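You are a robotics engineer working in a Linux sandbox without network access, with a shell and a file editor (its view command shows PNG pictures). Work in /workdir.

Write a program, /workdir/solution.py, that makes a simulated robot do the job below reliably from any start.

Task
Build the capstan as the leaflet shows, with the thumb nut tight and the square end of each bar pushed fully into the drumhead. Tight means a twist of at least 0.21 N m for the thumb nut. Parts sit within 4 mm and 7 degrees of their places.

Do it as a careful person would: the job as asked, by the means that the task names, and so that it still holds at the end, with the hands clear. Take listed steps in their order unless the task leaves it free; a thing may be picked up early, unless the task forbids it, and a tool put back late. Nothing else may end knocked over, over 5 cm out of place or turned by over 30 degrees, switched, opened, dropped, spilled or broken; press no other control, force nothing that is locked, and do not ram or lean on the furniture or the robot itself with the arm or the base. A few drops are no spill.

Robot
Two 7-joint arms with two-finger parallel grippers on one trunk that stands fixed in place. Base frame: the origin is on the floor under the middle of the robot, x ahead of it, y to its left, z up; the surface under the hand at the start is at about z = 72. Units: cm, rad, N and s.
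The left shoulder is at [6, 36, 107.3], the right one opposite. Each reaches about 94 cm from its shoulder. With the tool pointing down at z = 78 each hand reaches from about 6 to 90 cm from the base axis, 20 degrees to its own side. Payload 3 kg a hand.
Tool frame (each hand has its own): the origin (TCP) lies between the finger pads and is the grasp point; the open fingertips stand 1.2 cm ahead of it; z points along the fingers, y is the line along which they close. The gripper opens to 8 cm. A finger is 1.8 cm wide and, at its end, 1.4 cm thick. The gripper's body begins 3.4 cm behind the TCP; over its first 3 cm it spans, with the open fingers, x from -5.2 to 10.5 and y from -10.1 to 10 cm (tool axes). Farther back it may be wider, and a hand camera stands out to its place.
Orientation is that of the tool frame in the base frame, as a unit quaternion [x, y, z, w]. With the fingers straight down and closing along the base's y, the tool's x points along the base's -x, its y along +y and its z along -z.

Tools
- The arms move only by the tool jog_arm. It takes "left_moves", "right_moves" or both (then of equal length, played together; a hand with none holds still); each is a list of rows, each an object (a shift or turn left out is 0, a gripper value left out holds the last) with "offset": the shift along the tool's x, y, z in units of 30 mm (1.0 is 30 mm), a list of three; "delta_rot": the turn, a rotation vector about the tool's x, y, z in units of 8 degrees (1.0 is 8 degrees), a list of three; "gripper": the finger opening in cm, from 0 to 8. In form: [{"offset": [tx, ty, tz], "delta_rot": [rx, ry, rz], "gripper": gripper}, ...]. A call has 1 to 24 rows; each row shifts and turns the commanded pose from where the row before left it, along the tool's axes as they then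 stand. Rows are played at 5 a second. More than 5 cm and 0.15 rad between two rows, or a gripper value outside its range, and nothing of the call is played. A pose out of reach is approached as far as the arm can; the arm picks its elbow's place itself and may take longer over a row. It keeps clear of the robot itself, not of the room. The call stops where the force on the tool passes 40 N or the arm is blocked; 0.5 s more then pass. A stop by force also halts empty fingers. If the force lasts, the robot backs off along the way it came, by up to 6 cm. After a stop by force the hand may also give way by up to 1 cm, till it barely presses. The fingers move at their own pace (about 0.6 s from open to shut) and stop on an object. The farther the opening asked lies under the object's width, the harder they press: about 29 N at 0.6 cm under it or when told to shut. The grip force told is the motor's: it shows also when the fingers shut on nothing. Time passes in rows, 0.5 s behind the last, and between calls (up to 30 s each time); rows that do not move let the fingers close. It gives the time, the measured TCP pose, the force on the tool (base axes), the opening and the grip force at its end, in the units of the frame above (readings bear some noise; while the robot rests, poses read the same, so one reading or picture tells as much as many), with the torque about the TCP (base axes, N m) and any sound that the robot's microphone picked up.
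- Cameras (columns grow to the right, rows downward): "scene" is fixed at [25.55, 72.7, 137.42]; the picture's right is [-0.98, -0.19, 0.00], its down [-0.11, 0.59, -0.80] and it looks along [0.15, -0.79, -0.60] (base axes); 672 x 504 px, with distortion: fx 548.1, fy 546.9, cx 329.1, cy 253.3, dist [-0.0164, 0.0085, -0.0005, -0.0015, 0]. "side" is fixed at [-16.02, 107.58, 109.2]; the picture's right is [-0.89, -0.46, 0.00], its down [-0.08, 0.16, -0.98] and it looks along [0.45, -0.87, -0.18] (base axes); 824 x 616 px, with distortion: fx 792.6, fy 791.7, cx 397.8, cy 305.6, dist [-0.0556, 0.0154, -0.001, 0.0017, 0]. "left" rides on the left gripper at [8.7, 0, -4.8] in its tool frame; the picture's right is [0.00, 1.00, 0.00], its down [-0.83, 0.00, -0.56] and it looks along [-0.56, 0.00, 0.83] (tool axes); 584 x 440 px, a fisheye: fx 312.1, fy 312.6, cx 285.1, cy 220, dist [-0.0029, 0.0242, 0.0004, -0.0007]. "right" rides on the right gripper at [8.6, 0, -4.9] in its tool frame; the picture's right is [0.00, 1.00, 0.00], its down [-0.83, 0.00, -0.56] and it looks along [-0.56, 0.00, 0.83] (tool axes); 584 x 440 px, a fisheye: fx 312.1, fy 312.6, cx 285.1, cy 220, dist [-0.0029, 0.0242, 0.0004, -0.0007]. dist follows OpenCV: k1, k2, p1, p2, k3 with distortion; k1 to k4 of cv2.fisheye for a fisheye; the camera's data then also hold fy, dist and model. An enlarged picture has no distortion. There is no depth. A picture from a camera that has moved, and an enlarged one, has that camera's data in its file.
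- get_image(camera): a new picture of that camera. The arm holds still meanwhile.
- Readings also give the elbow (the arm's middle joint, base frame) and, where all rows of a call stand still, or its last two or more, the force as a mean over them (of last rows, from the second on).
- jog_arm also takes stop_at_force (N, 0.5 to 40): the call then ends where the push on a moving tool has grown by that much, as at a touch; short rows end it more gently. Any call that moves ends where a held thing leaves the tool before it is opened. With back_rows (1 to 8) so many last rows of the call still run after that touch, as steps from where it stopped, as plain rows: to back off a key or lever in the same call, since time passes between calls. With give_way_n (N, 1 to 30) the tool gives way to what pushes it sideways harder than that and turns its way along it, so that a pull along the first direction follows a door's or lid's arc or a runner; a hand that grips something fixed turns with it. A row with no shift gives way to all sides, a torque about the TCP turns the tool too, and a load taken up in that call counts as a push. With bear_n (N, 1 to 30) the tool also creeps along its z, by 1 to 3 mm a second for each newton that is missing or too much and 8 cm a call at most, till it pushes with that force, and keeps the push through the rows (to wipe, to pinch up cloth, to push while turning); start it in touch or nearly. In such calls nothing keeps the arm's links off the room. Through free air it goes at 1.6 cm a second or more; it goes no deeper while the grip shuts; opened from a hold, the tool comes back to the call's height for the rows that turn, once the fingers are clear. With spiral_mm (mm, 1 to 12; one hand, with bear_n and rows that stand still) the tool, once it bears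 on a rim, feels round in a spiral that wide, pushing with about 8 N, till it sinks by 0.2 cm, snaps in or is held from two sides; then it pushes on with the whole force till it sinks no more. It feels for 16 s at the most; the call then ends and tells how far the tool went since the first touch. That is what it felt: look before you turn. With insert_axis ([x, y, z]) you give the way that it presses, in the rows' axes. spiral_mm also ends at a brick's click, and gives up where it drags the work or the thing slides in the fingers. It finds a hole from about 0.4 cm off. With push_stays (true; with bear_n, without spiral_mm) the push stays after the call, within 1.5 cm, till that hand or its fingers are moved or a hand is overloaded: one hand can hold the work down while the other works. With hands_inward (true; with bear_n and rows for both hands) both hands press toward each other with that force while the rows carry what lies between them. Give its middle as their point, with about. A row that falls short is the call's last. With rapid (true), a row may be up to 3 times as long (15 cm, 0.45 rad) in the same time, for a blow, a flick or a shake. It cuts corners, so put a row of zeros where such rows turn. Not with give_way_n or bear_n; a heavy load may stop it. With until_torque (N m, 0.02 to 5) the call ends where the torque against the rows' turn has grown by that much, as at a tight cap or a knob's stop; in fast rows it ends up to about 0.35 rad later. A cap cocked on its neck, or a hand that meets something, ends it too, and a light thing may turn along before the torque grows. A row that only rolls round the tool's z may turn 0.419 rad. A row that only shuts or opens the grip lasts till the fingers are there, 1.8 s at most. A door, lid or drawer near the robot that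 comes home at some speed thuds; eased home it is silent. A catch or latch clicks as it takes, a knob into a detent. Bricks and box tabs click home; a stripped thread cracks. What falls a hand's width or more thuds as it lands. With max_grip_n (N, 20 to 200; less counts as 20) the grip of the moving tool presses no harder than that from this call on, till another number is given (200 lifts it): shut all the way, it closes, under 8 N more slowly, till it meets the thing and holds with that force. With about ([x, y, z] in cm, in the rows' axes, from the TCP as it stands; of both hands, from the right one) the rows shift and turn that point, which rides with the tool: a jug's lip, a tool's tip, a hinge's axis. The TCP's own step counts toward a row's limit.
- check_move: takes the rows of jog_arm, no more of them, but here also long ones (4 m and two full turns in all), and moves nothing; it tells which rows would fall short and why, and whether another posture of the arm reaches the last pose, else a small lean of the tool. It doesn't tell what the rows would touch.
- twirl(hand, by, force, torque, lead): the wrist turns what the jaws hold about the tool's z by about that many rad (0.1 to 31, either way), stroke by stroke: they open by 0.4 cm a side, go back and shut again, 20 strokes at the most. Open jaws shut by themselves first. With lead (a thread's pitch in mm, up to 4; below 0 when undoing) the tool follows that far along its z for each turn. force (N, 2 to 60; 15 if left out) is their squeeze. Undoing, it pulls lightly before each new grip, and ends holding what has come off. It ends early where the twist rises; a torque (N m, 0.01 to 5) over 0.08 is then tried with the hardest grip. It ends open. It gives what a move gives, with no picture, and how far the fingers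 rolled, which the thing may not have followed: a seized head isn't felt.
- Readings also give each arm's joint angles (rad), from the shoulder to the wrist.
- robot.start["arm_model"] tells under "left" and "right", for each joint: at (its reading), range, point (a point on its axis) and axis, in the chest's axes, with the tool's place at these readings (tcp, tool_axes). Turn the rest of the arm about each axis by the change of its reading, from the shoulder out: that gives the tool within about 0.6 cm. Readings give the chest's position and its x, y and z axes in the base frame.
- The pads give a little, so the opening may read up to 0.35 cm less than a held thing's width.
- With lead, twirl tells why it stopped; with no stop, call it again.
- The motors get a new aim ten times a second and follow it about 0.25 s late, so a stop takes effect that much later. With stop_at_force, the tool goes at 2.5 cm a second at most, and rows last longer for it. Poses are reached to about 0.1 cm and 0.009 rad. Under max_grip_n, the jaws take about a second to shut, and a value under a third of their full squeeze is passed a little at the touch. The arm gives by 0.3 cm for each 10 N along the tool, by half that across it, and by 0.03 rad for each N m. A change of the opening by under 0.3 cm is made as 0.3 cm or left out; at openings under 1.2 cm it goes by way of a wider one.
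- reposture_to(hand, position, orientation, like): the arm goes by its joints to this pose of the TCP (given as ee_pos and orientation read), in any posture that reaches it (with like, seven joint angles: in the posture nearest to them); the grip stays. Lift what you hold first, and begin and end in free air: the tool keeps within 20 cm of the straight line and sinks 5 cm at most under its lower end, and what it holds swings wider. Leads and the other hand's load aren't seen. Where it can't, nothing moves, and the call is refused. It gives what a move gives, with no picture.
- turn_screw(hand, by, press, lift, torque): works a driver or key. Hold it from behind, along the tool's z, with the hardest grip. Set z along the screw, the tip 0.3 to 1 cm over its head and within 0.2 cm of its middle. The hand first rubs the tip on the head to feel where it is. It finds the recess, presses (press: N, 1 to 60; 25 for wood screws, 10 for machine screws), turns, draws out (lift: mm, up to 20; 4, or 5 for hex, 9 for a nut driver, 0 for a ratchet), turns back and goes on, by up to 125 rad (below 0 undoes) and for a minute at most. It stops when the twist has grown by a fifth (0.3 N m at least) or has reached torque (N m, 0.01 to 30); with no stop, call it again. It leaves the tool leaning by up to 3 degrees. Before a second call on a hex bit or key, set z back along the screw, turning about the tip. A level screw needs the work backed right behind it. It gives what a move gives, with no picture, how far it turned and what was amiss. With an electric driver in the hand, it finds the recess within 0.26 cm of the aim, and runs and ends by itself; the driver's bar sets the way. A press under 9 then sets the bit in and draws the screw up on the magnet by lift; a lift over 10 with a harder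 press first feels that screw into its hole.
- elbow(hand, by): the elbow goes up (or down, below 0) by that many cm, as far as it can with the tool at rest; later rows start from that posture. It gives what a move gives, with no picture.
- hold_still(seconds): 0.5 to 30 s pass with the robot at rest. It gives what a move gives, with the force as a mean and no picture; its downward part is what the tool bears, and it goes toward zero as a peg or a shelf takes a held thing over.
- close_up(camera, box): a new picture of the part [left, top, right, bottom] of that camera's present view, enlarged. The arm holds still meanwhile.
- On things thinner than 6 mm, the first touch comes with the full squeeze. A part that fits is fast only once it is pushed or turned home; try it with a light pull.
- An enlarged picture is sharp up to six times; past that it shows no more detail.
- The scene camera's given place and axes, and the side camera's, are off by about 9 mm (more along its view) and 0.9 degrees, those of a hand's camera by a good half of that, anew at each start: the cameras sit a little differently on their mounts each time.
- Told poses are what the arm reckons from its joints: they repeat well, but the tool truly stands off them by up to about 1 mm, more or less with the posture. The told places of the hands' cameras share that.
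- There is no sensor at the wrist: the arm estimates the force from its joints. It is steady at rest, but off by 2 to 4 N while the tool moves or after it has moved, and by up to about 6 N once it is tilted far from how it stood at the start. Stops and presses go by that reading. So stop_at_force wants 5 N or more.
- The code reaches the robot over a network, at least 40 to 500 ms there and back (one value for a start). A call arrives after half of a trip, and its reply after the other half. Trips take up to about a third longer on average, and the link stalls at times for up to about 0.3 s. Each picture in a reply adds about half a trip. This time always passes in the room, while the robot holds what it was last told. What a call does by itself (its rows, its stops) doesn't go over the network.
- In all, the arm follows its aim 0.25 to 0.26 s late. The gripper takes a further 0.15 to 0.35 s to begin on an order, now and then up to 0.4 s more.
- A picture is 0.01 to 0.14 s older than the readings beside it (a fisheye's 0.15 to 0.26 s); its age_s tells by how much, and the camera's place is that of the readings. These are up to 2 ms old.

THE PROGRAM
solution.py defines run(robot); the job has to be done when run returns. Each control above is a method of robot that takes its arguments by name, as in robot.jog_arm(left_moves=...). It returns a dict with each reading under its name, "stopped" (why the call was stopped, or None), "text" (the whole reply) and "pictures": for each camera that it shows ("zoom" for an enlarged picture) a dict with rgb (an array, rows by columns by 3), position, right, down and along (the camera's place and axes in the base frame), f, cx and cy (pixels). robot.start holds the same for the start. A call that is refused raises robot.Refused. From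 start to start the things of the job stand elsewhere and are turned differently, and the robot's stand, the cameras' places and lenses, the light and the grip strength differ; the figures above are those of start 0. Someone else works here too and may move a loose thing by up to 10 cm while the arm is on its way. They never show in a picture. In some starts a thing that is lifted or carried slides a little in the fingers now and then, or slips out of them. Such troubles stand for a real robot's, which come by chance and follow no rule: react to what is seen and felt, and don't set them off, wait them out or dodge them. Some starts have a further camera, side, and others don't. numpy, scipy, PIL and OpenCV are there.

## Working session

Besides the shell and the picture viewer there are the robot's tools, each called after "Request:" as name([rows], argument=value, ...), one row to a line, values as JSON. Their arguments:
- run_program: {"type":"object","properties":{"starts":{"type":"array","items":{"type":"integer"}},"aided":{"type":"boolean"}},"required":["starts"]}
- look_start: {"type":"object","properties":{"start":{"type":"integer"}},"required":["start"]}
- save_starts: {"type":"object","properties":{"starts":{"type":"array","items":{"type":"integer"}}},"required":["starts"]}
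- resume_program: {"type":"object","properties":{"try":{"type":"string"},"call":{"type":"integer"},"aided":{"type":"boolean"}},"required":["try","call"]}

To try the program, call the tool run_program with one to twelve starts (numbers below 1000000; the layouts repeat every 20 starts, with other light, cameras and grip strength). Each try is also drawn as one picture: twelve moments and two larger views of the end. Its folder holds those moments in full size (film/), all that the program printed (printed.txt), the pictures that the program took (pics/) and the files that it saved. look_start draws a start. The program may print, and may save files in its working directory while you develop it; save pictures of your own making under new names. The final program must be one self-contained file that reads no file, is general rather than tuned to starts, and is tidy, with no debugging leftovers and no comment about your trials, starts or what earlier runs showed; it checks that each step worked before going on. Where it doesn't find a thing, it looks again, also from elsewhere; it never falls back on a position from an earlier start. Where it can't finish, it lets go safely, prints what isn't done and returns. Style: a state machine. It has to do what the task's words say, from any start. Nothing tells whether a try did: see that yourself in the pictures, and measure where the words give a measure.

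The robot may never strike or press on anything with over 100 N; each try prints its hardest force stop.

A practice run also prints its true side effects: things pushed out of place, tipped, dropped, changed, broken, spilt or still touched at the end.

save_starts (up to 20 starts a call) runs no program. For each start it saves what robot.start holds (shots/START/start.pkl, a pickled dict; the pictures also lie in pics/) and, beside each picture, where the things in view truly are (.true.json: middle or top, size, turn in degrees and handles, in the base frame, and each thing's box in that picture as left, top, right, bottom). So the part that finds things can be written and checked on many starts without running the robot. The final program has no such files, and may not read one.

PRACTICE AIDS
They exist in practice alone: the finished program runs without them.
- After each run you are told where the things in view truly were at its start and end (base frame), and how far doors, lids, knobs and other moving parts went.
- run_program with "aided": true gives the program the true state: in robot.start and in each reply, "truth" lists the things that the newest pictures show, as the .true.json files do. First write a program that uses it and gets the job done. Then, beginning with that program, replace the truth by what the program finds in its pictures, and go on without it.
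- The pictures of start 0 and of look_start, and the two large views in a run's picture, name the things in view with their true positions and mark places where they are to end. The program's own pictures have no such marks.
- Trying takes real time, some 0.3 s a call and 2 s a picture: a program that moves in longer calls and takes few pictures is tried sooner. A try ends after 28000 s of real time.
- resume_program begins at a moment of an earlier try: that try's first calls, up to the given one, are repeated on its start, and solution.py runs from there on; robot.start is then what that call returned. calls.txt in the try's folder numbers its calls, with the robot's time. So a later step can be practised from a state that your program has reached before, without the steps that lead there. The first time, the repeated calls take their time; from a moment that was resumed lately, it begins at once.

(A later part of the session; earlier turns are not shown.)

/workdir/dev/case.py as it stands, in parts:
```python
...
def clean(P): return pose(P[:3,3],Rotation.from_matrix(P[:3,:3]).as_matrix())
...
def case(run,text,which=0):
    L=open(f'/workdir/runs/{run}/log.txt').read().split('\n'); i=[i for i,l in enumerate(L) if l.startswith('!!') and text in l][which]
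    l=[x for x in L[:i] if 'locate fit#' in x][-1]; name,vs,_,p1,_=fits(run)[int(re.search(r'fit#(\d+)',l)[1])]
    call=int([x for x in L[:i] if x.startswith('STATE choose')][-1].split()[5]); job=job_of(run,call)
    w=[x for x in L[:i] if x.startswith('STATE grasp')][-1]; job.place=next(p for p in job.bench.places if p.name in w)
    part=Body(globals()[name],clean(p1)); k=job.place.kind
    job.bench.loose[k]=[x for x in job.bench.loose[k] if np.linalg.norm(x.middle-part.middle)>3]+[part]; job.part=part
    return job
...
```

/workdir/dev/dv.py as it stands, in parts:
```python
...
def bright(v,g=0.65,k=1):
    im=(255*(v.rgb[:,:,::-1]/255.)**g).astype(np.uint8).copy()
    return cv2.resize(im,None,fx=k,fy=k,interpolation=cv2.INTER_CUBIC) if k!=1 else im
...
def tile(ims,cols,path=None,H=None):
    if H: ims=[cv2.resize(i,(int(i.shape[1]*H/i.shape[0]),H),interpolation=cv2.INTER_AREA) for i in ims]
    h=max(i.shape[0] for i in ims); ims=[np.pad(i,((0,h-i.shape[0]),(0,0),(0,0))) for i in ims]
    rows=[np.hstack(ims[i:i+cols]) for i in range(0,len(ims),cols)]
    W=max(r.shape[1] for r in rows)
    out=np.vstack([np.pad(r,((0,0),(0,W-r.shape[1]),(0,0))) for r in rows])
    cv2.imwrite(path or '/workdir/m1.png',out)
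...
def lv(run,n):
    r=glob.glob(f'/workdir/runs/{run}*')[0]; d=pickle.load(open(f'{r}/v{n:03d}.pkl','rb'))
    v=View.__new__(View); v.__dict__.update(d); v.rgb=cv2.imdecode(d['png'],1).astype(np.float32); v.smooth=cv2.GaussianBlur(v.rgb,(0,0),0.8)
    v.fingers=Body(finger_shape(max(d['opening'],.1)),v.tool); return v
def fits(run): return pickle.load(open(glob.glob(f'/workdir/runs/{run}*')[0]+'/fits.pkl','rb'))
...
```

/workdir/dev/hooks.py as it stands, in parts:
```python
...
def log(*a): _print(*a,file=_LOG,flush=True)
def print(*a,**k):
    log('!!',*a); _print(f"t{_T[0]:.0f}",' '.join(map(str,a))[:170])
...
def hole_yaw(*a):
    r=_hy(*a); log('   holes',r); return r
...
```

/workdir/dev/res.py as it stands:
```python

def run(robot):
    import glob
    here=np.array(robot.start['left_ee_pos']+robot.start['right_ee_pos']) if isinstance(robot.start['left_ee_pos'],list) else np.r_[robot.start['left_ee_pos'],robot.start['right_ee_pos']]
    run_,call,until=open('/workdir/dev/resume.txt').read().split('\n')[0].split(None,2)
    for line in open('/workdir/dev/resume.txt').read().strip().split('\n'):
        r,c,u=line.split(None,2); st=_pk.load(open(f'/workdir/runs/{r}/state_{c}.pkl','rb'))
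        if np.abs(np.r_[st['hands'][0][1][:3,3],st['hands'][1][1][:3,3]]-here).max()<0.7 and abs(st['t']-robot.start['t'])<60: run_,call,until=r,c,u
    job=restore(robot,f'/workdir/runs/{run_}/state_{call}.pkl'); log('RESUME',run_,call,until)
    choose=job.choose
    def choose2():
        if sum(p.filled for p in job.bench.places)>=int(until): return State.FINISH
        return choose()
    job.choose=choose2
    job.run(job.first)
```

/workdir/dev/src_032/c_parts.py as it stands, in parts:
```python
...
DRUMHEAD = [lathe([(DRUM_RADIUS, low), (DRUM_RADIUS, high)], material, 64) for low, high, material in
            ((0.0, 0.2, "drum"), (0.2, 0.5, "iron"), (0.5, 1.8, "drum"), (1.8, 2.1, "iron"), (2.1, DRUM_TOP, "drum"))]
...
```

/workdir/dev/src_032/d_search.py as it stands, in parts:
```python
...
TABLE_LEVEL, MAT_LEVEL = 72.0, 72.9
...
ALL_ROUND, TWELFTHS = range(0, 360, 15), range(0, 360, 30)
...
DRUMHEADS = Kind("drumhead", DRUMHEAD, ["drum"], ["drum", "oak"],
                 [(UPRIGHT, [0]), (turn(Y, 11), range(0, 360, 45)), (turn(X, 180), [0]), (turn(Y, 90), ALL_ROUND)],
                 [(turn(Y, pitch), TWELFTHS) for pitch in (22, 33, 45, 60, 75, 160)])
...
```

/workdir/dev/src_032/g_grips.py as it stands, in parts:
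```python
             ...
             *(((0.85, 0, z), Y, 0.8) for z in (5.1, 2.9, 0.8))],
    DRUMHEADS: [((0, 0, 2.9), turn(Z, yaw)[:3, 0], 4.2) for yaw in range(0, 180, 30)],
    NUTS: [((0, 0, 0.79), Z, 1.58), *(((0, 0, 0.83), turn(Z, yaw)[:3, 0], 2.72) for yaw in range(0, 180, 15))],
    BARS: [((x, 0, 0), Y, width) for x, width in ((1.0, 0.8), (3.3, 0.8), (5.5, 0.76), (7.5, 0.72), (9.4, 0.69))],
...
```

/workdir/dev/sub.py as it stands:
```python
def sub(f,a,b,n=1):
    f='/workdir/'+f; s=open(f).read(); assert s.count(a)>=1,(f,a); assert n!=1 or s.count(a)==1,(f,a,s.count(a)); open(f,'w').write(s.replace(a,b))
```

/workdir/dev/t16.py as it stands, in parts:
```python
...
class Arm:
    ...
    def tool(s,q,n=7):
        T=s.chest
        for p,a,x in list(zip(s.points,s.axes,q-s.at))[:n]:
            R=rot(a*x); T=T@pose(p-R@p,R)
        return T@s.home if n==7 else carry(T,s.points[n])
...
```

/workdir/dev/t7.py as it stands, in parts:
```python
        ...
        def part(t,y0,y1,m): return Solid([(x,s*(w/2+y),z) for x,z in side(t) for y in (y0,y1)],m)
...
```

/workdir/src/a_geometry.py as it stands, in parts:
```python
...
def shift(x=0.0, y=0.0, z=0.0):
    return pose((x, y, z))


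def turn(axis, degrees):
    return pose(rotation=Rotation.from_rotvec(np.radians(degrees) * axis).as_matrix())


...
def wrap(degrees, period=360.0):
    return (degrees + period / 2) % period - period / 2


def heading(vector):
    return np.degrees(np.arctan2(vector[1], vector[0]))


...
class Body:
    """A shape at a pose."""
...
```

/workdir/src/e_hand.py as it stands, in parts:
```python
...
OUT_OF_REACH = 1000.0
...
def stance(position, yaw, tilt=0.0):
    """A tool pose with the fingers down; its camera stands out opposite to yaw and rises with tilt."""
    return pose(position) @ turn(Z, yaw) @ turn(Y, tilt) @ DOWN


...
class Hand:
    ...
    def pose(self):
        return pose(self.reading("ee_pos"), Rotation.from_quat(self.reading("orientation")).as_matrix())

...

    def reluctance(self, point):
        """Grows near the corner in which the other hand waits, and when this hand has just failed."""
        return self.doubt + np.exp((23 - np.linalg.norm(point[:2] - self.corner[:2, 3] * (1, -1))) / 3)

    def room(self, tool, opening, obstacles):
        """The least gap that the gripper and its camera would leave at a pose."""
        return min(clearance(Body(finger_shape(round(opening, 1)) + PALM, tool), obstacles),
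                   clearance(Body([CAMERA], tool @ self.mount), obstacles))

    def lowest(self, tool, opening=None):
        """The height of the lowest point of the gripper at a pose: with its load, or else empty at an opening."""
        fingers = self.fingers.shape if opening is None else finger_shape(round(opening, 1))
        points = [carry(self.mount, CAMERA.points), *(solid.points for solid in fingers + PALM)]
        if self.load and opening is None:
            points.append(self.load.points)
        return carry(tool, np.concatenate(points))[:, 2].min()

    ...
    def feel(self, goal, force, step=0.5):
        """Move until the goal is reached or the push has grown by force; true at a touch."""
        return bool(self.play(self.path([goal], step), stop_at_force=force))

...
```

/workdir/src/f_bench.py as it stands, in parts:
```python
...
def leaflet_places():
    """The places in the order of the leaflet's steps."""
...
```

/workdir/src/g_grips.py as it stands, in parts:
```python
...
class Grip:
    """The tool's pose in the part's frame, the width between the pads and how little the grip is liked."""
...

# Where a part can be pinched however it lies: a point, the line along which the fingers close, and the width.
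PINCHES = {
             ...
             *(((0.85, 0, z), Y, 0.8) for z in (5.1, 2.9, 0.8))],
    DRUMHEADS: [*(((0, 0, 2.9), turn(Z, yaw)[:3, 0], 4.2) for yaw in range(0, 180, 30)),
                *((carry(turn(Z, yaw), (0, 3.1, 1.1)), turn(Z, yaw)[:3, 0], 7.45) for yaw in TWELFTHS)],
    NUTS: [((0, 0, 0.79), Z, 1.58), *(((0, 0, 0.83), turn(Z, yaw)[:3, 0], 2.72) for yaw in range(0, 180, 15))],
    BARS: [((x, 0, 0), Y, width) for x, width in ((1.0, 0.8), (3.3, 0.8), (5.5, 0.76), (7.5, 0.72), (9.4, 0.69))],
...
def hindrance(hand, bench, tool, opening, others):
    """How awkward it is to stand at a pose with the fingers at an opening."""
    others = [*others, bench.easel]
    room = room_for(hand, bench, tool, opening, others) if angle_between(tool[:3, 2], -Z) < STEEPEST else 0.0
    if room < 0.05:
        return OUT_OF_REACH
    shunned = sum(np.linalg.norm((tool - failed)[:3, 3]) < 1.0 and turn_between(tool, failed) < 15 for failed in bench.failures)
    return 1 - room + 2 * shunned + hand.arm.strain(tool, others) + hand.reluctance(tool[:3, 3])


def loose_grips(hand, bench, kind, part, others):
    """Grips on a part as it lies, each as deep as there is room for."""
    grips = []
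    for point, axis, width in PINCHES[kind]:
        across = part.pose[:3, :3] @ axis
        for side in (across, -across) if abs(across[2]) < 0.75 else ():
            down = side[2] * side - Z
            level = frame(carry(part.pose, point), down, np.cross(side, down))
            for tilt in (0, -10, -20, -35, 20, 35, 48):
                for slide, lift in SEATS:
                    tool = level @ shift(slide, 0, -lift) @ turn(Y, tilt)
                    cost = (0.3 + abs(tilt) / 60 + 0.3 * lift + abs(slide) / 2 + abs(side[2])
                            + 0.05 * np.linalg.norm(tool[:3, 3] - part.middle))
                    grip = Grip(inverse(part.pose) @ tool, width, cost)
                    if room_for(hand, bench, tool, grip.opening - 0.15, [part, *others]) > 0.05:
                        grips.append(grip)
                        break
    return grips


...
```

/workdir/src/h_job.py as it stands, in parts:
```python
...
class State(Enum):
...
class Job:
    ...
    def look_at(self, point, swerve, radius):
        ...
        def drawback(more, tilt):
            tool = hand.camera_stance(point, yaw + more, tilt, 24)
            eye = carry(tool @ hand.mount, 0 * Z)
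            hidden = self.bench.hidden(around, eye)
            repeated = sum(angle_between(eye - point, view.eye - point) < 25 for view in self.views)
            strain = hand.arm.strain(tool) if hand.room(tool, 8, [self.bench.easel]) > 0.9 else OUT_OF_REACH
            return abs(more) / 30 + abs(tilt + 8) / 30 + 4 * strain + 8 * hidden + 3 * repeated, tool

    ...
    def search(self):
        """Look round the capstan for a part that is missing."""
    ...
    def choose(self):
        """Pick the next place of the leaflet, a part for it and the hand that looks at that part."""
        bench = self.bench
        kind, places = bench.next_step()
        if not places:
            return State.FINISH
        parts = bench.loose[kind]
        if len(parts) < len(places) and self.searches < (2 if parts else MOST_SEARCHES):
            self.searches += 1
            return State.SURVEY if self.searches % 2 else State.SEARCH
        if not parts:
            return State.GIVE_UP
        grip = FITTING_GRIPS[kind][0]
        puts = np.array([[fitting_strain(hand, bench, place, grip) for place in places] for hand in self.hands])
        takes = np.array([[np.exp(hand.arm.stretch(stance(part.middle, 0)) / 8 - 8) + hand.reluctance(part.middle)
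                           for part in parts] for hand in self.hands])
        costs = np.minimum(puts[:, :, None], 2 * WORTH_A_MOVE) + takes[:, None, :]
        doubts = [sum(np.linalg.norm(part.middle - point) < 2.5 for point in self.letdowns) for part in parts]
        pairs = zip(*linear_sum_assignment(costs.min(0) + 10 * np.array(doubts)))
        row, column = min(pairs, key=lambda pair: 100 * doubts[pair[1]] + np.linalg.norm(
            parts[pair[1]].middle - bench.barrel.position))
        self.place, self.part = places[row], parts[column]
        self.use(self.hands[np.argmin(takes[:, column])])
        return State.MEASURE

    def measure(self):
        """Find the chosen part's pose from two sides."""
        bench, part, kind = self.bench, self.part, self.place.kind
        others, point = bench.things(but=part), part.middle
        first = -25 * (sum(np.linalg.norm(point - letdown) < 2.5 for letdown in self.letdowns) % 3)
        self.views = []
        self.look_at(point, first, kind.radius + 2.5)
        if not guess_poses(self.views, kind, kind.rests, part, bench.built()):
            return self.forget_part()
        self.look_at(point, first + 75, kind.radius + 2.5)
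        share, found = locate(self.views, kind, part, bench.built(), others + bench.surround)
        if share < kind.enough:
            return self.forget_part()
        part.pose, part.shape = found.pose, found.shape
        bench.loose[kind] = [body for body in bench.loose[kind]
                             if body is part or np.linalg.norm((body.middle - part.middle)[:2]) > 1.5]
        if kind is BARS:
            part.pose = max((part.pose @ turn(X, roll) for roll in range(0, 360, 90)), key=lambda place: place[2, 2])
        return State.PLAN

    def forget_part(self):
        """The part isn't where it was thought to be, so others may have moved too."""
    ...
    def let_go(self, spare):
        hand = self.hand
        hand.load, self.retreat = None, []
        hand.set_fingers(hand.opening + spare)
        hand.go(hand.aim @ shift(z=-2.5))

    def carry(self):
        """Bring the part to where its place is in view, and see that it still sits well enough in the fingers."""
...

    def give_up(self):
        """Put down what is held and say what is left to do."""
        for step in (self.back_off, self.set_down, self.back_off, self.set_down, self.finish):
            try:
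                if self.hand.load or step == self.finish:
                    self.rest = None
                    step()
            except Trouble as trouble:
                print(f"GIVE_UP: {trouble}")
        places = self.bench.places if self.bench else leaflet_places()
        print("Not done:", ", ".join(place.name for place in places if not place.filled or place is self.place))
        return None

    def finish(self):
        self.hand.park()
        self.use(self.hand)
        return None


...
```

```bash
cd /workdir; grep -a -B22 -A6 "fingers missed" runs/033_start44/log.txt | head -64 | cut -c1-200 | sed 's/ M\[[^]]*\]//; s/ j\[[^]]*\]//'; grep -a -B1 "fingers missed" runs/033_start44/log.txt | grep -a -o " w[0-9.]*" | tr '\n' ' '; grep -a located runs/033_start44/log.txt
```

```text
    t637.8 #318 r jog_a 2  p[ 43.1  -18.69  88.9 ] a[24.9 -0.3 -7.8] F[0. 0. 0.] w8.01 
  look v004 right zoom
    t639.9 #320 r jog_a 2  p[ 43.12 -18.69  89.18] a[24.9 -0.3 -7.8] F[-0. -0. -1.] w8.01 
    t643.3 #321 r repos 0  p[ 45.02 -10.12  89.19] a[-50.   -0.   -8.1] F[-2. -0. -1.] w8.01 
    t644.7 #322 r jog_a 2  p[ 44.94 -10.16  88.89] a[-50.   0.  -8.] F[-1. -1. -0.] w8.01 
  look v005 right zoom
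  locate fit#2 DRUMHEAD [4, 5] share 0.96 at [ 49.69 -15.54  76.2 ] d [-0.  0.  0.] [-0.  0. -0.]
   located DRUMHEAD [ 49.69 -15.54  74.55] yaw -1 up [ 0. -0. -1.]
STATE plan t 644.7 call 323 real 496 cpu 6 drumhead right 
   way None
   move ('right', np.float64(1.06), 7.45, array([2.86, 1.65, 0.6 ]), array([0., 0., 0.]), array([ 34.12, -10.08,  77.3 ]), array([0.87, 0.5 , 0.  ]))
STATE grasp t 644.7 call 323 real 526 cpu 36 drumhead right 
    t676.6 #324 r jog_a 2  p[ 44.93 -10.17  89.18] a[-50.   0.  -8.] F[-1.  0. -2.] w8.01 
    t680.4 #325 r repos 0  p[ 48.75 -13.7   89.82] a[48.3 -0.  -0.1] F[-3.  2. -0.] w8.01 
    t684.5 #326 r repos 0  p[ 52.52 -17.22  89.25] a[149.6  -0.1 -20.1] F[-2.  1. -1.] w8.01 
    t687.8 #327 r jog_a 12  p[ 52.55 -17.23  79.03] a[149.5  -0.1 -20.2] F[-1.  2. -1.] w8.01 
  look v006 right zoom
  fit#3 DRUMHEAD [6, 4, 5] share 0.89 at [ 49.7  -15.55  76.22] d [ 0.01  0.01 -0.02] [ 0.  -0.1 -0.2]
  fit#4 DRUMHEAD [6] share 0.77 at [ 49.73 -15.57  76.18] d [0.03 0.02 0.04] [-0. -0. -0.]
    t691.0 #329 r jog_a 3  p[ 52.62 -17.19  77.71] a[149.5  -0.1 -20.1] F[-1.  2. -0.] w8.01 
    t692.9 #330 r jog_a 5 {'stop_at_force': 10} p[ 52.64 -17.23  75.6 ] a[149.5  -0.1 -20.2] F[-0.  1. -1.] w8.01 
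    t694.8 #331 r jog_a 2  p[ 52.63 -17.19  75.61] a[149.3   0.1 -19.9] F[-1.  1. -1.] w0.0 
!! GRASP: the fingers missed the drumhead
STATE recover t 694.8 call 331 real 557 cpu 37 drumhead right 
    t697.5 #332 r jog_a 9  p[ 52.54 -17.23  79.04] a[149.4   0.2 -19.8] F[-1.  1. -2.] w0.0 
STATE survey t 697.5 call 332 real 561 cpu 37 drumhead right 
    t699.2 #333 r jog_a 4  p[ 52.56 -17.21  89.22] a[149.3  -0.1 -19.6] F[ 0.  2. -2.] w7.96 
    t704.0 #334 r repos 0  p[ 37.81 -25.06 106.01] a[-0.2 -0.  25.1] F[-1.  1. -2.] w7.96 
    t706.1 #335 l repos 0  p[ 37.85  12.9  106.  ] a[-0.1 -0.  25. ] F[ 2.  1. -2.] w8.01 
--
    t726.4 #344 r repos 0  p[ 41.48 -17.53  89.13] a[27.6  0.1 -7.9] F[-1. -0. -0.] w7.96 
    t727.7 #345 r jog_a 2  p[ 41.43 -17.73  88.94] a[27.5  0.1 -7.9] F[-1.  1. -0.] w7.96 
  look v011 right zoom
    t729.8 #347 r jog_a 2  p[ 41.43 -17.7   89.26] a[27.5  0.1 -7.9] F[-1.  1. -2.] w7.96 
    t733.2 #348 r repos 0  p[42.93 -8.94 89.16] a[-47.5  -0.1  -8.1] F[-1. -1. -2.] w7.96 
    t734.5 #349 r jog_a 2  p[42.92 -8.91 88.88] a[-47.5  -0.1  -8.1] F[ 0. -0. -0.] w7.96 
  look v012 right zoom
  locate fit#9 DRUMHEAD [11, 12] share 0.98 at [ 47.73 -14.19  76.2 ] d [ 0. -0.  0.] [-0.  0.  0.]
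   located DRUMHEAD [ 47.74 -14.19  74.55] yaw -1 up [ 0.  0. -1.]
STATE plan t 734.5 call 350 real 597 cpu 47 drumhead right 
   way None
   move ('right', np.float64(1.39), 7.45, array([2.86, 1.65, 0.6 ]), array([0., 0., 0.]), array([ 36.37, -12.33,  77.3 ]), array([0.87, 0.5 , 0.  ]))
STATE grasp t 734.5 call 350 real 629 cpu 79 drumhead right 
    t766.4 #351 r jog_a 2  p[42.95 -8.94 89.24] a[-47.4  -0.1  -8.1] F[ 0.  0. -1.] w7.96 
    t773.1 #352 r repos 0  p[ 50.54 -15.91  89.19] a[149.1   0.1  -9.9] F[-2. -1. -1.] w7.96 
    t776.4 #353 r jog_a 12  p[ 50.54 -15.87  79.12] a[149.1   0.1  -9.9] F[-0.  1. -1.] w7.96 
  look v013 right zoom
  fit#10 DRUMHEAD [13, 11, 12] share 0.93 at [ 47.74 -14.18  76.22] d [ 0.01 -0.01 -0.01] [ 0.1 -0.   0. ]
  fit#11 DRUMHEAD [13] share 0.87 at [ 47.79 -14.18  76.18] d [ 0.05 -0.    0.04] [ 0. -0.  0.]
    t779.4 #355 r jog_a 3  p[ 50.64 -15.87  77.86] a[149.   -0.2 -10.3] F[ 0.  2. -0.] w7.96 
    t781.2 #356 r jog_a 5 {'stop_at_force': 10} p[ 50.63 -15.92  75.62] a[149.   -0.2 -10.3] F[-0.  0. -1.] w7.96 
    t783.5 #357 r jog_a 2  p[ 50.62 -15.93  75.63] a[148.7  -0.1 -10.3] F[-0.  1. -1.] w6.9 
!! GRASP: the fingers missed the drumhead
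STATE recover t 783.5 call 357 real 658 cpu 80 drumhead right 
    t785.0 #358 r jog_a 2  p[ 50.62 -15.93  75.63] a[148.7  -0.1 -10.3] F[-0.  0. -1.] w7.91 
    t787.7 #359 r jog_a 9  p[ 50.54 -15.83  79.1 ] a[148.7   0.   -9.9] F[-1. -0. -3.] w7.91 
STATE survey t 787.7 call 359 real 661 cpu 80 drumhead right 
    t789.4 #360 r jog_a 4  p[ 50.6  -15.87  89.18] a[148.7   0.1  -9.7] F[-0.  0. -1.] w7.91 
    t794.2 #361 r repos 0  p[ 51.87 -13.09 106.05] a[-0.   0.2 10. ] F[-0. -0. -2.] w7.91 
--
  refit#15 DRUMHEAD [16, 17] share 0.02 at [48.9   0.03 80.58] d [-0.01  0.02  0.09] [-0.2 -0.4 -0. ]
STATE choose t 809.4 call 369 real 680 cpu 83 drumhead left 
STATE measure t 809.4 call 369 real 680 cpu 83 drumhead left [ 47.55 -14.06  74.55]
    t814.1 #370 l repos 0  p[42.73 -8.2  89.91] a[-50.3   0.2  -7.9] F[-1.  2.  1.] w8.01 
 w0.0  w6.9  w3.33  w3.32  w6.9  w0.0  w0.0  w0.0  w6.92  w0.0  w0.0  w0.0    located DRUMHEAD [ 49.69 -15.54  74.55] yaw -1 up [ 0. -0. -1.]
   located DRUMHEAD [ 47.74 -14.19  74.55] yaw -1 up [ 0.  0. -1.]
   located DRUMHEAD [ 47.37 -14.01  74.55] yaw -1 up [ 0. -0. -1.]
   located DRUMHEAD [ 48.22 -15.45  74.55] yaw -1 up [-0. -0. -1.]
   located DRUMHEAD [ 49.05 -16.9   74.55] yaw 0 up [ 0. -0. -1.]
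   located DRUMHEAD [ 48.75 -16.67  74.55] yaw -1 up [ 0.  0. -1.]
   located DRUMHEAD [ 47.51 -18.44  74.55] yaw -1 up [ 0. -0. -1.]
   located DRUMHEAD [ 45.18 -18.34  74.55] yaw -1 up [ 0. -0. -1.]
   located DRUMHEAD [ 42.59 -18.63  74.55] yaw -1 up [ 0.  0. -1.]
   located DRUMHEAD [ 42.6  -18.74  74.55] yaw 0 up [ 0. -0. -1.]
   located DRUMHEAD [ 40.44 -19.46  74.55] yaw -1 up [ 0.  0. -1.]
   located DRUMHEAD [ 38.85 -21.13  74.55] yaw -1 up [ 0.  0. -1.]
```

```bash
cd /workdir; cat > dev/t46.py <<'EOF'
exec(open('/workdir/dev/case.py').read().split("if __name__")[0])
run='033_start44'; F=fits(run); L=open(f'/workdir/runs/{run}/log.txt').read().split('\n'); ims=[]
for i,l in enumerate(L):
    if 'fingers missed' in l:
        m=re.search(r'p\[(.*?)\] a\[(.*?)\].* w([\d.]+)',L[i-1]); p=np.array(m[1].split(),float); a=np.array(m[2].split(),float)
        k=int(re.search(r'fit#(\d+)',[x for x in L[:i] if 'locate fit#' in x][-1])[1]); name,vs,_,P,_=F[k]; d=Body(DRUMHEAD,clean(P)); V=[lv(run,n) for n in vs]
        t,s=hole_yaw(V,d,[]); hole=heading((d.pose@turn(Z,t))[:3,0]); out=heading(p-d.position)
        print(m[3],'tilt',a[2],'hole',round(wrap(hole,60),1),'rel',round(wrap(hole-out,60),1),round(s,2),'dist',np.linalg.norm((p-d.position)[:2]).round(2))
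        if len(ims)<6: ims.append(bright(V[0]))
tile(ims,3,H=400)
EOF
python3 dev/t46.py
```

```text
0.0 tilt -19.9 hole -4.3 rel 24.9 0.16 dist 3.37
6.9 tilt -10.3 hole 26.8 rel -2.2 0.15 dist 3.37
3.33 tilt -10.2 hole 29.2 rel -29.3 0.14 dist 3.33
3.32 tilt -10.1 hole 28.2 rel 28.2 0.15 dist 3.37
6.9 tilt -20.3 hole 28.6 rel -1.5 0.14 dist 3.33
0.0 tilt -10.2 hole 29.8 rel 29.8 0.17 dist 3.37
0.0 tilt -20.2 hole -15.3 rel -14.7 0.16 dist 3.36
0.0 tilt -20.0 hole -5.1 rel 25.8 0.09 dist 3.26
6.92 tilt -9.7 hole 25.9 rel -3.5 0.11 dist 3.47
0.0 tilt -0.1 hole 28.1 rel -1.5 0.11 dist 3.1
0.0 tilt -0.4 hole -4.8 rel -3.2 0.12 dist 3.29
0.0 tilt 0.5 hole -17.9 rel 12.1 0.11 dist 3.16
```

View /workdir/m1.png

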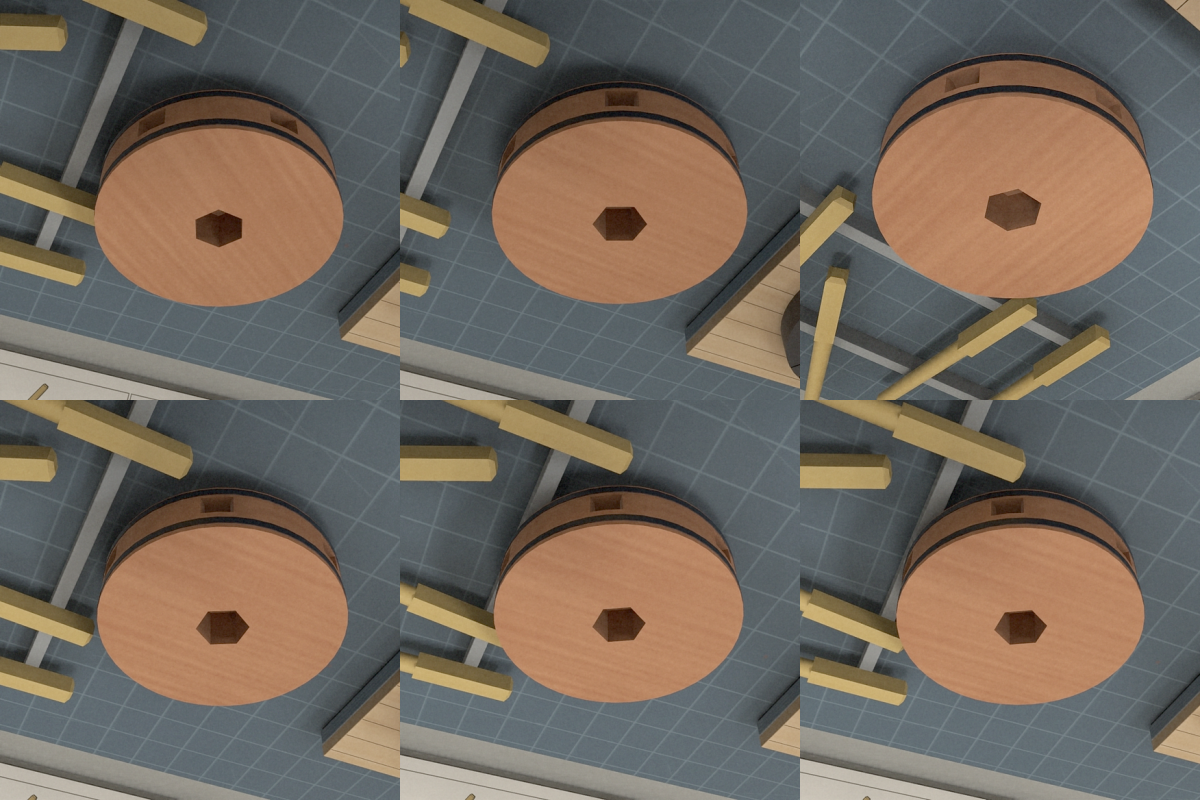

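```bash
cd /workdir; cat > /tmp/e4.py <<'EOF'
exec(open('/workdir/dev/sub.py').read())
G='src/g_grips.py'; H='src/h_job.py'
sub(G,"""    DRUMHEADS: [*(((0, 0, 2.9), turn(Z, yaw)[:3, 0], 4.2) for yaw in range(0, 180, 30)),
                *((carry(turn(Z, yaw), (0, 3.1, 1.1)), turn(Z, yaw)[:3, 0], 7.45) for yaw in TWELFTHS)],
""","""    DRUMHEADS: [((0, 0, 2.9), turn(Z, yaw)[:3, 0], 4.2) for yaw in range(0, 180, 30)],
""")
sub(G,"""# Where a part can be pinched however it lies""","""# The drumhead is wider than the fingers open; upside down, it is held by a fingertip's corner in each of two bar holes.
RIM_GRIPS = [Grip(turn(Z, yaw) @ shift(out, 0, depth) @ turn(Y, -tilt) @ turn(Z, spin), 6.9, 0.5)
             for yaw in SIXTHS for tilt, out, depth in ((20, 3.32, 0.69), (33, 3.42, 0.88), (46, 3.46, 1.05)) for spin in (0, 180)]

# Where a part can be pinched however it lies""")
sub(G,"""    \"\"\"Grips on a part as it lies, each as deep as there is room for.\"\"\"
    grips = []
""","""    \"\"\"Grips on a part as it lies, each as deep as there is room for.\"\"\"
    if kind is DRUMHEADS and part.pose[2, 2] < -0.5:
        return RIM_GRIPS
    grips = []
""")
sub(H,"""key=lambda place: place[2, 2])
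        return State.PLAN""","""key=lambda place: place[2, 2])
        if kind is DRUMHEADS:
            part.pose = part.pose @ turn(Z, hole_yaw(self.views, part, others)[0])
        return State.PLAN""")
sub('dev/res.py',"def run(robot):\n","MOST_TROUBLES=3\ndef run(robot):\n")
EOF
python3 /tmp/e4.py; python3 dev/t44.py 3 4;  dev/build.sh dev/hooks.py dev/res.py
```

```text
('032_start43', 'drumhead cannot', 0) [59.922 -4.497 74.748]
  move right 0.63 w6.9 [1.71 2.96 0.88] (-61, 38) [0. 0. 0.] -> [42.1 -5.  77.3] up [0.5  0.87 0.  ] (-180, 57) 6.7s
  move left 1.06 w4.2 [0.   0.   3.71] (-180, 75) [0. 0. 0.] -> [40.5 26.  72.9] up [0. 0. 1.] (-210, 15) 8.0s
  fit left 0.21 1.4s
('032_start44', 'cannot be', 0) [ 39.769 -12.483  74.551]
  move right 0.57 w6.9 [-3.46  0.    1.05] (-181, 46) [0. 0. 0.] -> [35.5  4.4 77.3] up [-1.  0.  0.] (90, 44) 17.0s
  move left 1.26 w4.2 [0.   0.   3.71] (90, 75) [0. 0. 0.] -> [35.5 16.1 72.9] up [0. 0. 1.] (-120, 15) 5.3s
  fit left 0.19 1.2s
2219 solution.py
```

Request:
resume_program(try="032_start44", call=308)

```text
start 44: the program ran to its end; ended at 763 s after 54 calls; force stops 0; side effects: capstan drumhead is still touched; picture: runs/034_start44/film.png
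truly, at the start (base frame, cm): capstan whelp middle [55.5, 18.5, 75.8], turned -90.0 degrees; capstan whelp middle [55.5, 24.0, 75.8], turned -90.0 degrees; capstan whelp middle [49.5, 18.5, 75.8], turned -90.0 degrees; capstan whelp middle [49.5, 24.0, 75.8], turned -90.0 degrees; capstan whelp middle [43.5, 18.5, 75.8], turned -90.0 degrees; capstan whelp middle [43.5, 24.0, 75.8], turned -90.0 degrees; drumhead middle [28.9, 3.1, 74.5], turned -72.0 degrees; capstan bar middle [56.5, -24.0, 74.1], turned -90.0 degrees; capstan bar middle [52.3, -24.0, 74.1], turned -90.0 degrees; capstan bar middle [48.1, -24.0, 74.1], turned -90.0 degrees; capstan bar middle [43.9, -24.0, 74.1], turned -90.0 degrees; capstan bar middle [39.7, -24.0, 74.1], turned -90.0 degrees; capstan bar middle [35.5, -24.0, 74.1], turned -90.0 degrees; thumb nut middle [42.4, 10.5, 73.8], turned 167.0 degrees; capstan barrel middle [49.0, 0.0, 78.7], turned -90.0 degrees; capstan board middle [46.0, 0.0, 72.9], turned -90.0 degrees
truly, at the end (base frame, cm): capstan whelp middle [58.6, 7.3, 74.0], turned 0.0 degrees; capstan whelp middle [51.5, 1.4, 77.4], turned 30.0 degrees; capstan whelp middle [49.0, -2.9, 77.4], turned -90.0 degrees; capstan whelp middle [46.5, -1.5, 77.4], turned -151.0 degrees; capstan whelp middle [46.5, 1.4, 77.4], turned 150.0 degrees; capstan whelp middle [49.0, 2.9, 77.4], turned 90.0 degrees; drumhead middle [36.0, -11.3, 89.1], turned 150.0 degrees; capstan bar middle [56.5, -24.0, 74.1], turned -90.0 degrees; capstan bar middle [52.5, -24.5, 74.1], turned -97.0 degrees; capstan bar middle [47.8, -27.5, 74.1], turned -67.0 degrees; capstan bar middle [43.9, -24.0, 74.1], turned -90.0 degrees; capstan bar middle [39.7, -24.0, 74.1], turned -90.0 degrees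; capstan bar middle [35.5, -24.0, 74.1], turned -90.0 degrees; thumb nut middle [42.4, 10.5, 73.8], turned 167.0 degrees; capstan board middle [46.0, 0.0, 72.9], turned -90.0 degrees; capstan barrel middle [49.0, 0.0, 78.7], turned -90.0 degrees
t752 SET_DOWN: the left hand falls short of its goal
t753 CARRY: the left hand falls short of its goal
t754 RECOVER: the left hand falls short of its goal
t758 GIVE_UP: the left hand falls short of its goal
t762 GIVE_UP: the left hand falls short of its goal
t763 GIVE_UP: the left hand falls short of its goal
t763 Not done: drumhead, thumb nut, bar 1, bar 2, bar 3, bar 4, bar 5, bar 6
```

```bash
cd /workdir; tail -n +22 runs/034_start44/log.txt | cut -c1-190 | sed 's/ M\[[^]]*\]//' | head -90
```

```text
    t638.2 #318 r jog_a 2  p[ 43.18 -18.77  88.92] a[24.8  0.2 -7.8] F[-0.  1. -1.] w8.01 j[28 -5 -3 160 0 17 0] 
  look v004 right zoom
    t640.4 #320 r jog_a 2  p[ 43.17 -18.77  89.17] a[24.8  0.2 -7.8] F[-1.  1. -1.] w8.01 j[28 -5 -3 160 0 18 0] 
    t643.8 #321 r repos 0  p[ 45.1  -10.11  89.18] a[-50.1  -0.3  -8.1] F[-0. -0. -1.] w8.01 j[30 5 4 143 -16 32 98] 
    t645.1 #322 r jog_a 2  p[ 45.   -10.19  88.86] a[-50.    0.4  -8.2] F[ 0. -0. -0.] w8.01 j[30 5 4 144 -17 31 99] 
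  look v005 right zoom
  locate fit#2 DRUMHEAD [4, 5] share 0.97 at [ 49.7  -15.59  76.2 ] d [0. 0. 0.] [ 0.  0. -0.]
   located DRUMHEAD [ 49.7  -15.58  74.55] yaw -1 up [ 0. -0. -1.]
   holes (np.float64(3.5), np.float64(0.17555935161879946))
STATE plan t 645.1 call 323 real 28 cpu 7 drumhead right 
   way None
   move ('right', np.float64(0.72), 6.9, array([-3.46,  0.  ,  1.05]), array([0., 0., 0.]), array([36.37, -9.47, 77.3 ]), array([-1.,  0.,  0.]))
STATE grasp t 645.1 call 323 real 43 cpu 22 drumhead right 
    t665.1 #324 r jog_a 2  p[ 45.   -10.16  89.2 ] a[-49.9   0.4  -8.2] F[-1. -1. -2.] w8.01 j[30 4 4 144 -16 32 98] 
    t669.2 #325 r repos 0  p[ 45.65 -12.72  89.8 ] a[59.7  0.1 -0.1] F[-1. -0. -1.] w8.01 j[22 3 9 145 -1 32 -29] 
    t673.0 #326 r repos 0  p[ 46.26 -15.33  89.23] a[175.4   0.2  46. ] F[-2. -1. -2.] w8.01 j[22 1 6 151 -117 27 -36] 
    t676.3 #327 r jog_a 12  p[ 46.28 -15.31  78.61] a[175.4  -0.1  46.3] F[-2.  0. -0.] w8.01 j[28 20 3 145 -132 36 -16] 
  look v006 right zoom
  fit#3 DRUMHEAD [6, 4, 5] share 0.96 at [ 49.7  -15.58  76.19] d [ 0.01 -0.01  0.01] [0.  0.1 0.2]
  fit#4 DRUMHEAD [6] share 0.97 at [ 49.72 -15.56  76.19] d [ 0.01 -0.02 -0.  ] [ 0. -0. -0.]
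    t679.1 #329 r jog_a 3  p[ 46.31 -15.25  77.29] a[175.4  -0.1  46.3] F[-1. -0. -0.] w8.01 j[28 23 3 144 -133 37 -14] 
    t681.1 #330 r jog_a 5 {'stop_at_force': 10} p[ 46.3  -15.25  75.18] a[175.3   0.1  46.3] F[-2.  0.  4.] w8.01 j[28 27 4 143 -135 39 -12] 
    t683.3 #331 r jog_a 2  p[ 46.28 -15.23  75.14] a[175.5  -0.2  45.9] F[-1.  0. -0.] w6.9 j[28 27 4 142 -135 39 -12] 
    t685.2 #332 r jog_a 5  p[ 46.29 -15.26  77.31] a[175.5  -0.2  45.9] F[-1. -0. -2.] w6.9 j[28 23 3 144 -133 37 -15] 
STATE set_down t 685.2 call 332 real 70 cpu 23 drumhead right 
    t687.0 #333 r jog_a 4  p[ 46.29 -15.28  90.21] a[175.3  -0.1  45.9] F[-2.  0. -3.] w6.9 j[27 -1 1 151 -115 25 -38] 
    t692.4 #334 r repos 0  p[ 35.84 -10.28  95.75] a[-119.9    0.1  -43.5] F[ 0. -0. -3.] w6.9 j[42 9 4 125 -10 89 -190] 
    t696.3 #335 r jog_a 15  p[ 35.78 -10.44  82.67] a[-119.9   -0.2  -44. ] F[ 0.  0. -3.] w6.9 j[43 24 2 126 -11 73 -187] 
  look v007 right zoom
  refit#5 DRUMHEAD [7] share 0.92 at [36.31 -9.53 78.92] d [ 0.31 -0.01 -0.06] [-0.   0.4 -0. ]
   hold [ 0.29  0.02 -0.  ] [0.2 0.2 0.1]
    t699.7 #337 r jog_a 3  p[ 35.74 -10.49  81.7 ] a[-119.9   -0.5  -44.4] F[-0.  1. -3.] w6.9 j[43 25 2 126 -12 73 -187] 
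    t701.6 #338 r jog_a 5 {'stop_at_force': 6} p[ 35.77 -10.35  81.08] a[-119.9   -0.1  -44.8] F[ 0. -0. -4.] w6.9 j[43 27 2 125 -12 72 -186] 
   gap [-9.52 12.63 -3.17]
    t703.1 #339 r jog_a 2  p[ 35.77 -10.36  81.07] a[-119.9   -0.1  -44.8] F[ 0. -0. -3.] w8.01 j[43 27 2 125 -12 72 -186] 
    t704.8 #340 r jog_a 4  p[36.6  -8.87 82.8 ] a[-119.8   -0.1  -44.7] F[ 0. -2. -2.] w8.01 j[43 26 3 122 -11 76 -187] 
STATE measure t 704.8 call 340 real 92 cpu 24 drumhead right [ 35.45 -10.92  77.32]
    t706.7 #341 r jog_a 4  p[36.66 -8.89 92.54] a[-119.9   -0.1  -44.6] F[ 0.  0. -3.] w8.01 j[42 15 5 122 -10 87 -189] 
    t712.3 #342 r repos 0  p[ 33.24 -12.91  93.12] a[40.2  0.2  7.8] F[-2.  1. -2.] w8.01 j[38 -15 2 157 1 46 -1] 
  look v008 right zoom
    t716.6 #344 r repos 0  p[29.52 -6.79 91.67] a[-34.7   0.   -8.2] F[-2. -2. -1.] w8.01 j[53 -13 -1 160 -15 34 100] 
  look v009 right zoom
  locate fit#6 DRUMHEAD [8, 9] share 0.95 at [36.05 -9.44 77.3 ] d [0. 0. 0.] [ 0.  0. -0.]
   located DRUMHEAD [ 35.23 -10.87  77.3 ] yaw 144 up [-1.   -0.01 -0.  ]
   holes (np.float64(3.75), np.float64(0.7159679344913844))
STATE plan t 716.6 call 345 real 105 cpu 25 drumhead right 
   way None
   move ('left', np.float64(2.65), 4.2, array([-0.52,  0.3 ,  3.55]), array([0., 0., 0.]), array([35.55, 16.1 , 72.92]), array([0., 0., 1.]))
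    t731.6 #346 r repos 0  p[ 33.98 -35.98 105.96] a[-0.1  0.2  0. ] F[ 0.  1. -1.] w8.01 j[0 -51 0 164 0 68 0] 
STATE grasp t 731.6 call 346 real 122 cpu 36 drumhead left 
    t731.6 #346 l repos 0  p[ 34.01  36.02 105.96] a[-0.2 -0.2  0.1] F[0. 1. 1.] w8.01 j[0 -51 0 163 0 68 0] refused: it found no way there; nothing moved
    t734.7 #347 l repos 0  p[34.68 11.48 98.73] a[26.2  0.1 -0.1] F[1. 1. 0.] w8.01 j[39 -23 2 156 1 47 66] 
    t734.7 #347 l repos 0  p[34.68 11.48 98.73] a[26.2  0.1 -0.1] F[1. 1. 0.] w8.01 j[39 -23 2 156 1 47 66] refused: it found no way there; nothing moved
    t738.3 #348 l jog_a 13  p[ 35.31 -12.45  91.8 ] a[ 58.9  26.  -18.9] F[ 1. -1.  1.] w8.01 j[54 32 7 93 -8 86 119] 
    t741.7 #349 l jog_a 12  p[ 35.3  -13.14  81.17] a[ 59.8  26.7 -20. ] F[1. 1. 1.] w8.01 j[58 44 3 91 -7 78 119] 
  look v010 left zoom
  fit#7 DRUMHEAD [10, 8, 9] share 0.90 at [36.   -9.51 77.35] d [-0.05 -0.01  0.08] [-0. -0.  0.]
  fit#8 DRUMHEAD [10] share 0.89 at [35.92 -9.52 77.31] d [ 0.04 -0.06  0.05] [-0. -0. -0.]
    t744.7 #351 l jog_a 3  p[ 35.27 -13.19  79.8 ] a[ 59.8  26.7 -20. ] F[1. 0. 0.] w5.59 j[60 45 1 91 -6 77 119] 
    t746.6 #352 l jog_a 5 {'stop_at_force': 10} p[ 34.38 -12.7   77.89] a[ 59.8  26.7 -20. ] F[2. 1. 0.] w5.59 j[61 46 0 92 -5 74 119] 
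    t748.9 #353 l jog_a 2  p[ 34.37 -12.71  77.91] a[ 60.2  26.7 -20. ] F[1. 2. 0.] w4.1 j[61 46 0 92 -4 74 119] 
    t750.8 #354 l jog_a 5  p[ 35.24 -13.17  79.82] a[ 60.2  26.7 -20. ] F[ 1.  1. -2.] w4.1 j[64 45 -4 91 -2 77 117] 
STATE set_down t 750.8 call 354 real 138 cpu 36 drumhead left 
    t752.3 #355 l jog_a 4  p[ 35.27 -13.18  89.77] a[ 60.1  26.8 -20. ] F[ 2.  0. -2.] w4.1 j[64 36 -4 91 -2 86 116] 
!! SET_DOWN: the left hand falls short of its goal
STATE recover t 752.3 call 355 real 139 cpu 36 drumhead left 
STATE carry t 752.3 call 355 real 139 cpu 36 drumhead left 
    t753.4 #356 l jog_a 2  p[ 35.27 -13.18  89.75] a[ 60.1  26.8 -20. ] F[ 2.  0. -2.] w4.1 j[64 36 -4 91 -2 86 116] 
!! CARRY: the left hand falls short of its goal
STATE recover t 753.4 call 356 real 140 cpu 36 drumhead left 
    t754.5 #357 l jog_a 2  p[ 35.27 -13.18  89.75] a[ 60.1  26.8 -20. ] F[ 2.  0. -2.] w4.1 j[64 36 -4 91 -2 86 116] 
!! RECOVER: the left hand falls short of its goal
STATE give_up t 754.5 call 357 real 141 cpu 36 drumhead left 
STATE set_down t 754.5 call 357 real 141 cpu 36 drumhead left 
   rest [ 35.55 -10.9   72.95] [0. 0. 1.]
    t757.5 #358 l jog_a 2  p[ 35.28 -13.18  89.75] a[ 60.1  26.8 -20. ] F[ 2.  1. -2.] w4.1 j[64 36 -4 91 -2 86 116] 
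!! GIVE_UP: the left hand falls short of its goal
STATE set_down t 757.5 call 358 real 145 cpu 38 drumhead left 
   rest [ 35.55 -10.9   72.95] [0. 0. 1.]
    t761.7 #359 l jog_a 2  p[ 35.27 -13.18  89.75] a[ 60.1  26.8 -20. ] F[ 2.  0. -2.] w4.1 j[64 36 -4 91 -2 86 116] 
!! GIVE_UP: the left hand falls short of its goal
STATE finish t 761.7 call 359 real 152 cpu 41 drumhead left 
    t762.8 #360 l jog_a 2  p[ 35.27 -13.18  89.75] a[ 60.1  26.8 -20. ] F[ 2.  0. -2.] w4.1 j[64 36 -4 91 -2 86 116] 
!! GIVE_UP: the left hand falls short of its goal
!! Not done: drumhead, thumb nut, bar 1, bar 2, bar 3, bar 4, bar 5, bar 6
```

View /workdir/runs/034_start44/film.png

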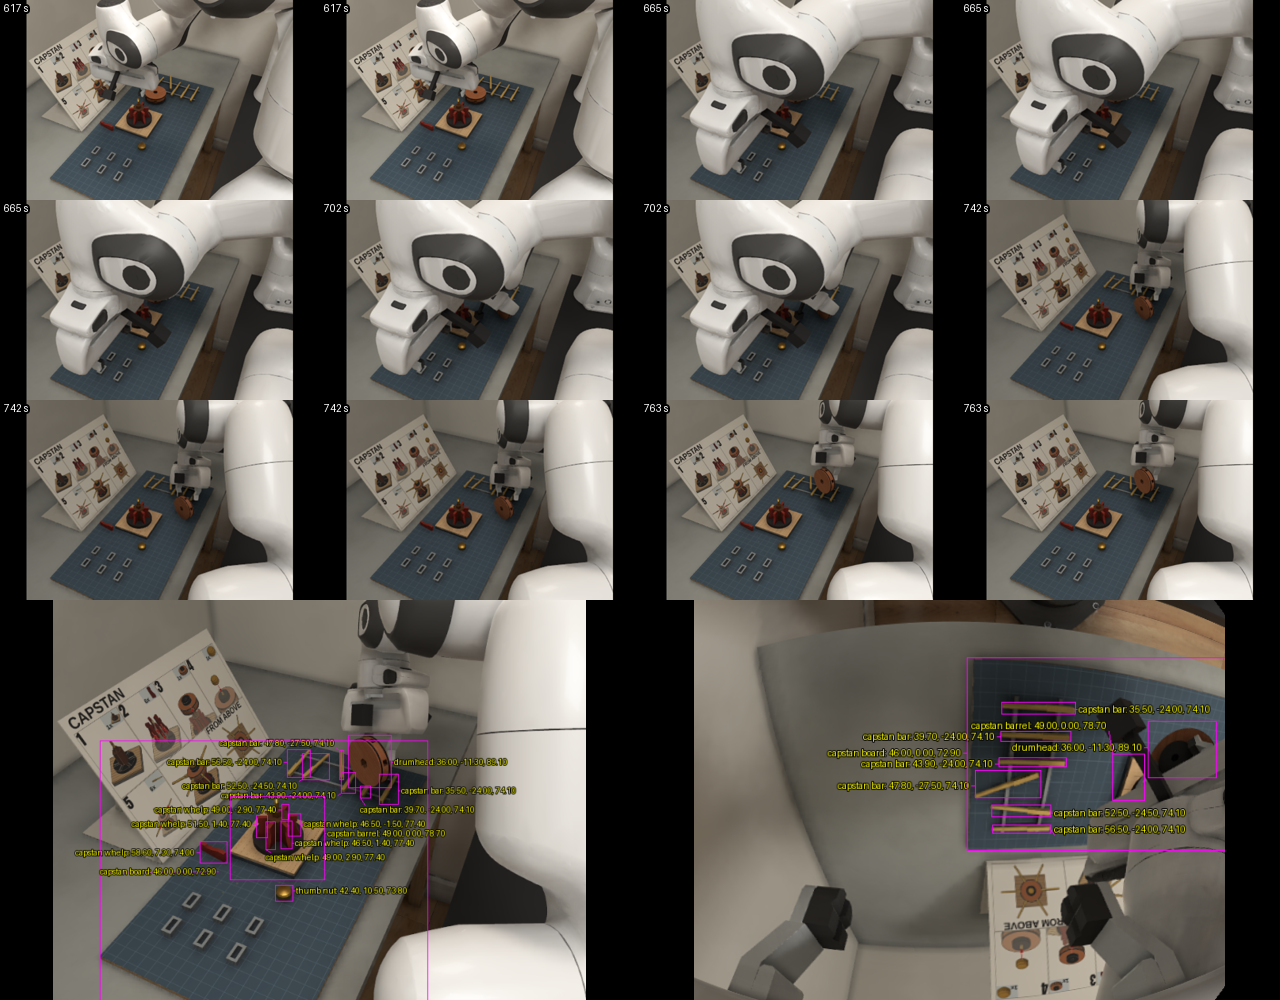

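```bash
cd /workdir; cat > /tmp/e5.py <<'EOF'
exec(open('/workdir/dev/sub.py').read())
G='src/g_grips.py'; H='src/h_job.py'; E='src/e_hand.py'
s=open('/workdir/'+E).read()
a=s.index("    def reluctance"); b=s.index("    def room(")
s=s[:a]+'''    def reluctance(self, tool):
        """Grows near the corner in which the other hand waits, and when this hand has just failed."""
        waiting = self.corner[:2, 3] * (1, -1) + (0, 6 * self.arm.sign)
        gap = np.linalg.norm(carry(tool, [0 * Z, -12 * Z, -24 * Z])[:, :2] - waiting, axis=1).min()
        return self.doubt + np.exp((18 - gap) / 3) if gap > 14 else OUT_OF_REACH

'''+s[b:]
open('/workdir/'+E,'w').write(s)
sub(G,"hand.reluctance(tool[:3, 3])","hand.reluctance(tool)")
sub(H,"hand.reluctance(part.middle)","hand.reluctance(stance(part.middle, 0))")
sub(H,"""            return abs(more) / 30 + abs(tilt + 8) / 30 + 4 * strain + 8""","""            return abs(more) / 30 + abs(tilt + 8) / 30 + 4 * strain + hand.reluctance(tool) + 8""")
s=open('/workdir/'+H).read()
a=s.index("    def give_up"); b=s.index("    def finish")
s=s[:a]+'''    def lower_load(self):
        """Let the held part down where it is."""
        self.hand.feel(shift(z=TABLE_LEVEL - self.hand.lowest(self.hand.aim)) @ self.hand.aim, 8)
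        self.let_go(1.4)

    def give_up(self):
        """Put down what is held and say what is left to do."""
        self.rest = None
        for step in (self.back_off, self.set_down, self.lower_load, self.back_off, self.finish):
            try:
                if self.hand.load or step not in (self.set_down, self.lower_load):
                    step()
            except Trouble as trouble:
                print(f"GIVE_UP: {trouble}")
        places = self.bench.places if self.bench else leaflet_places()
        print("Not done:", ", ".join(place.name for place in places if not place.filled or place is self.place))
        return None

'''+s[b:]
open('/workdir/'+H,'w').write(s)
EOF
python3 /tmp/e5.py; dev/build.sh dev/hooks.py dev/res.py
```

```text
2226 solution.py
```

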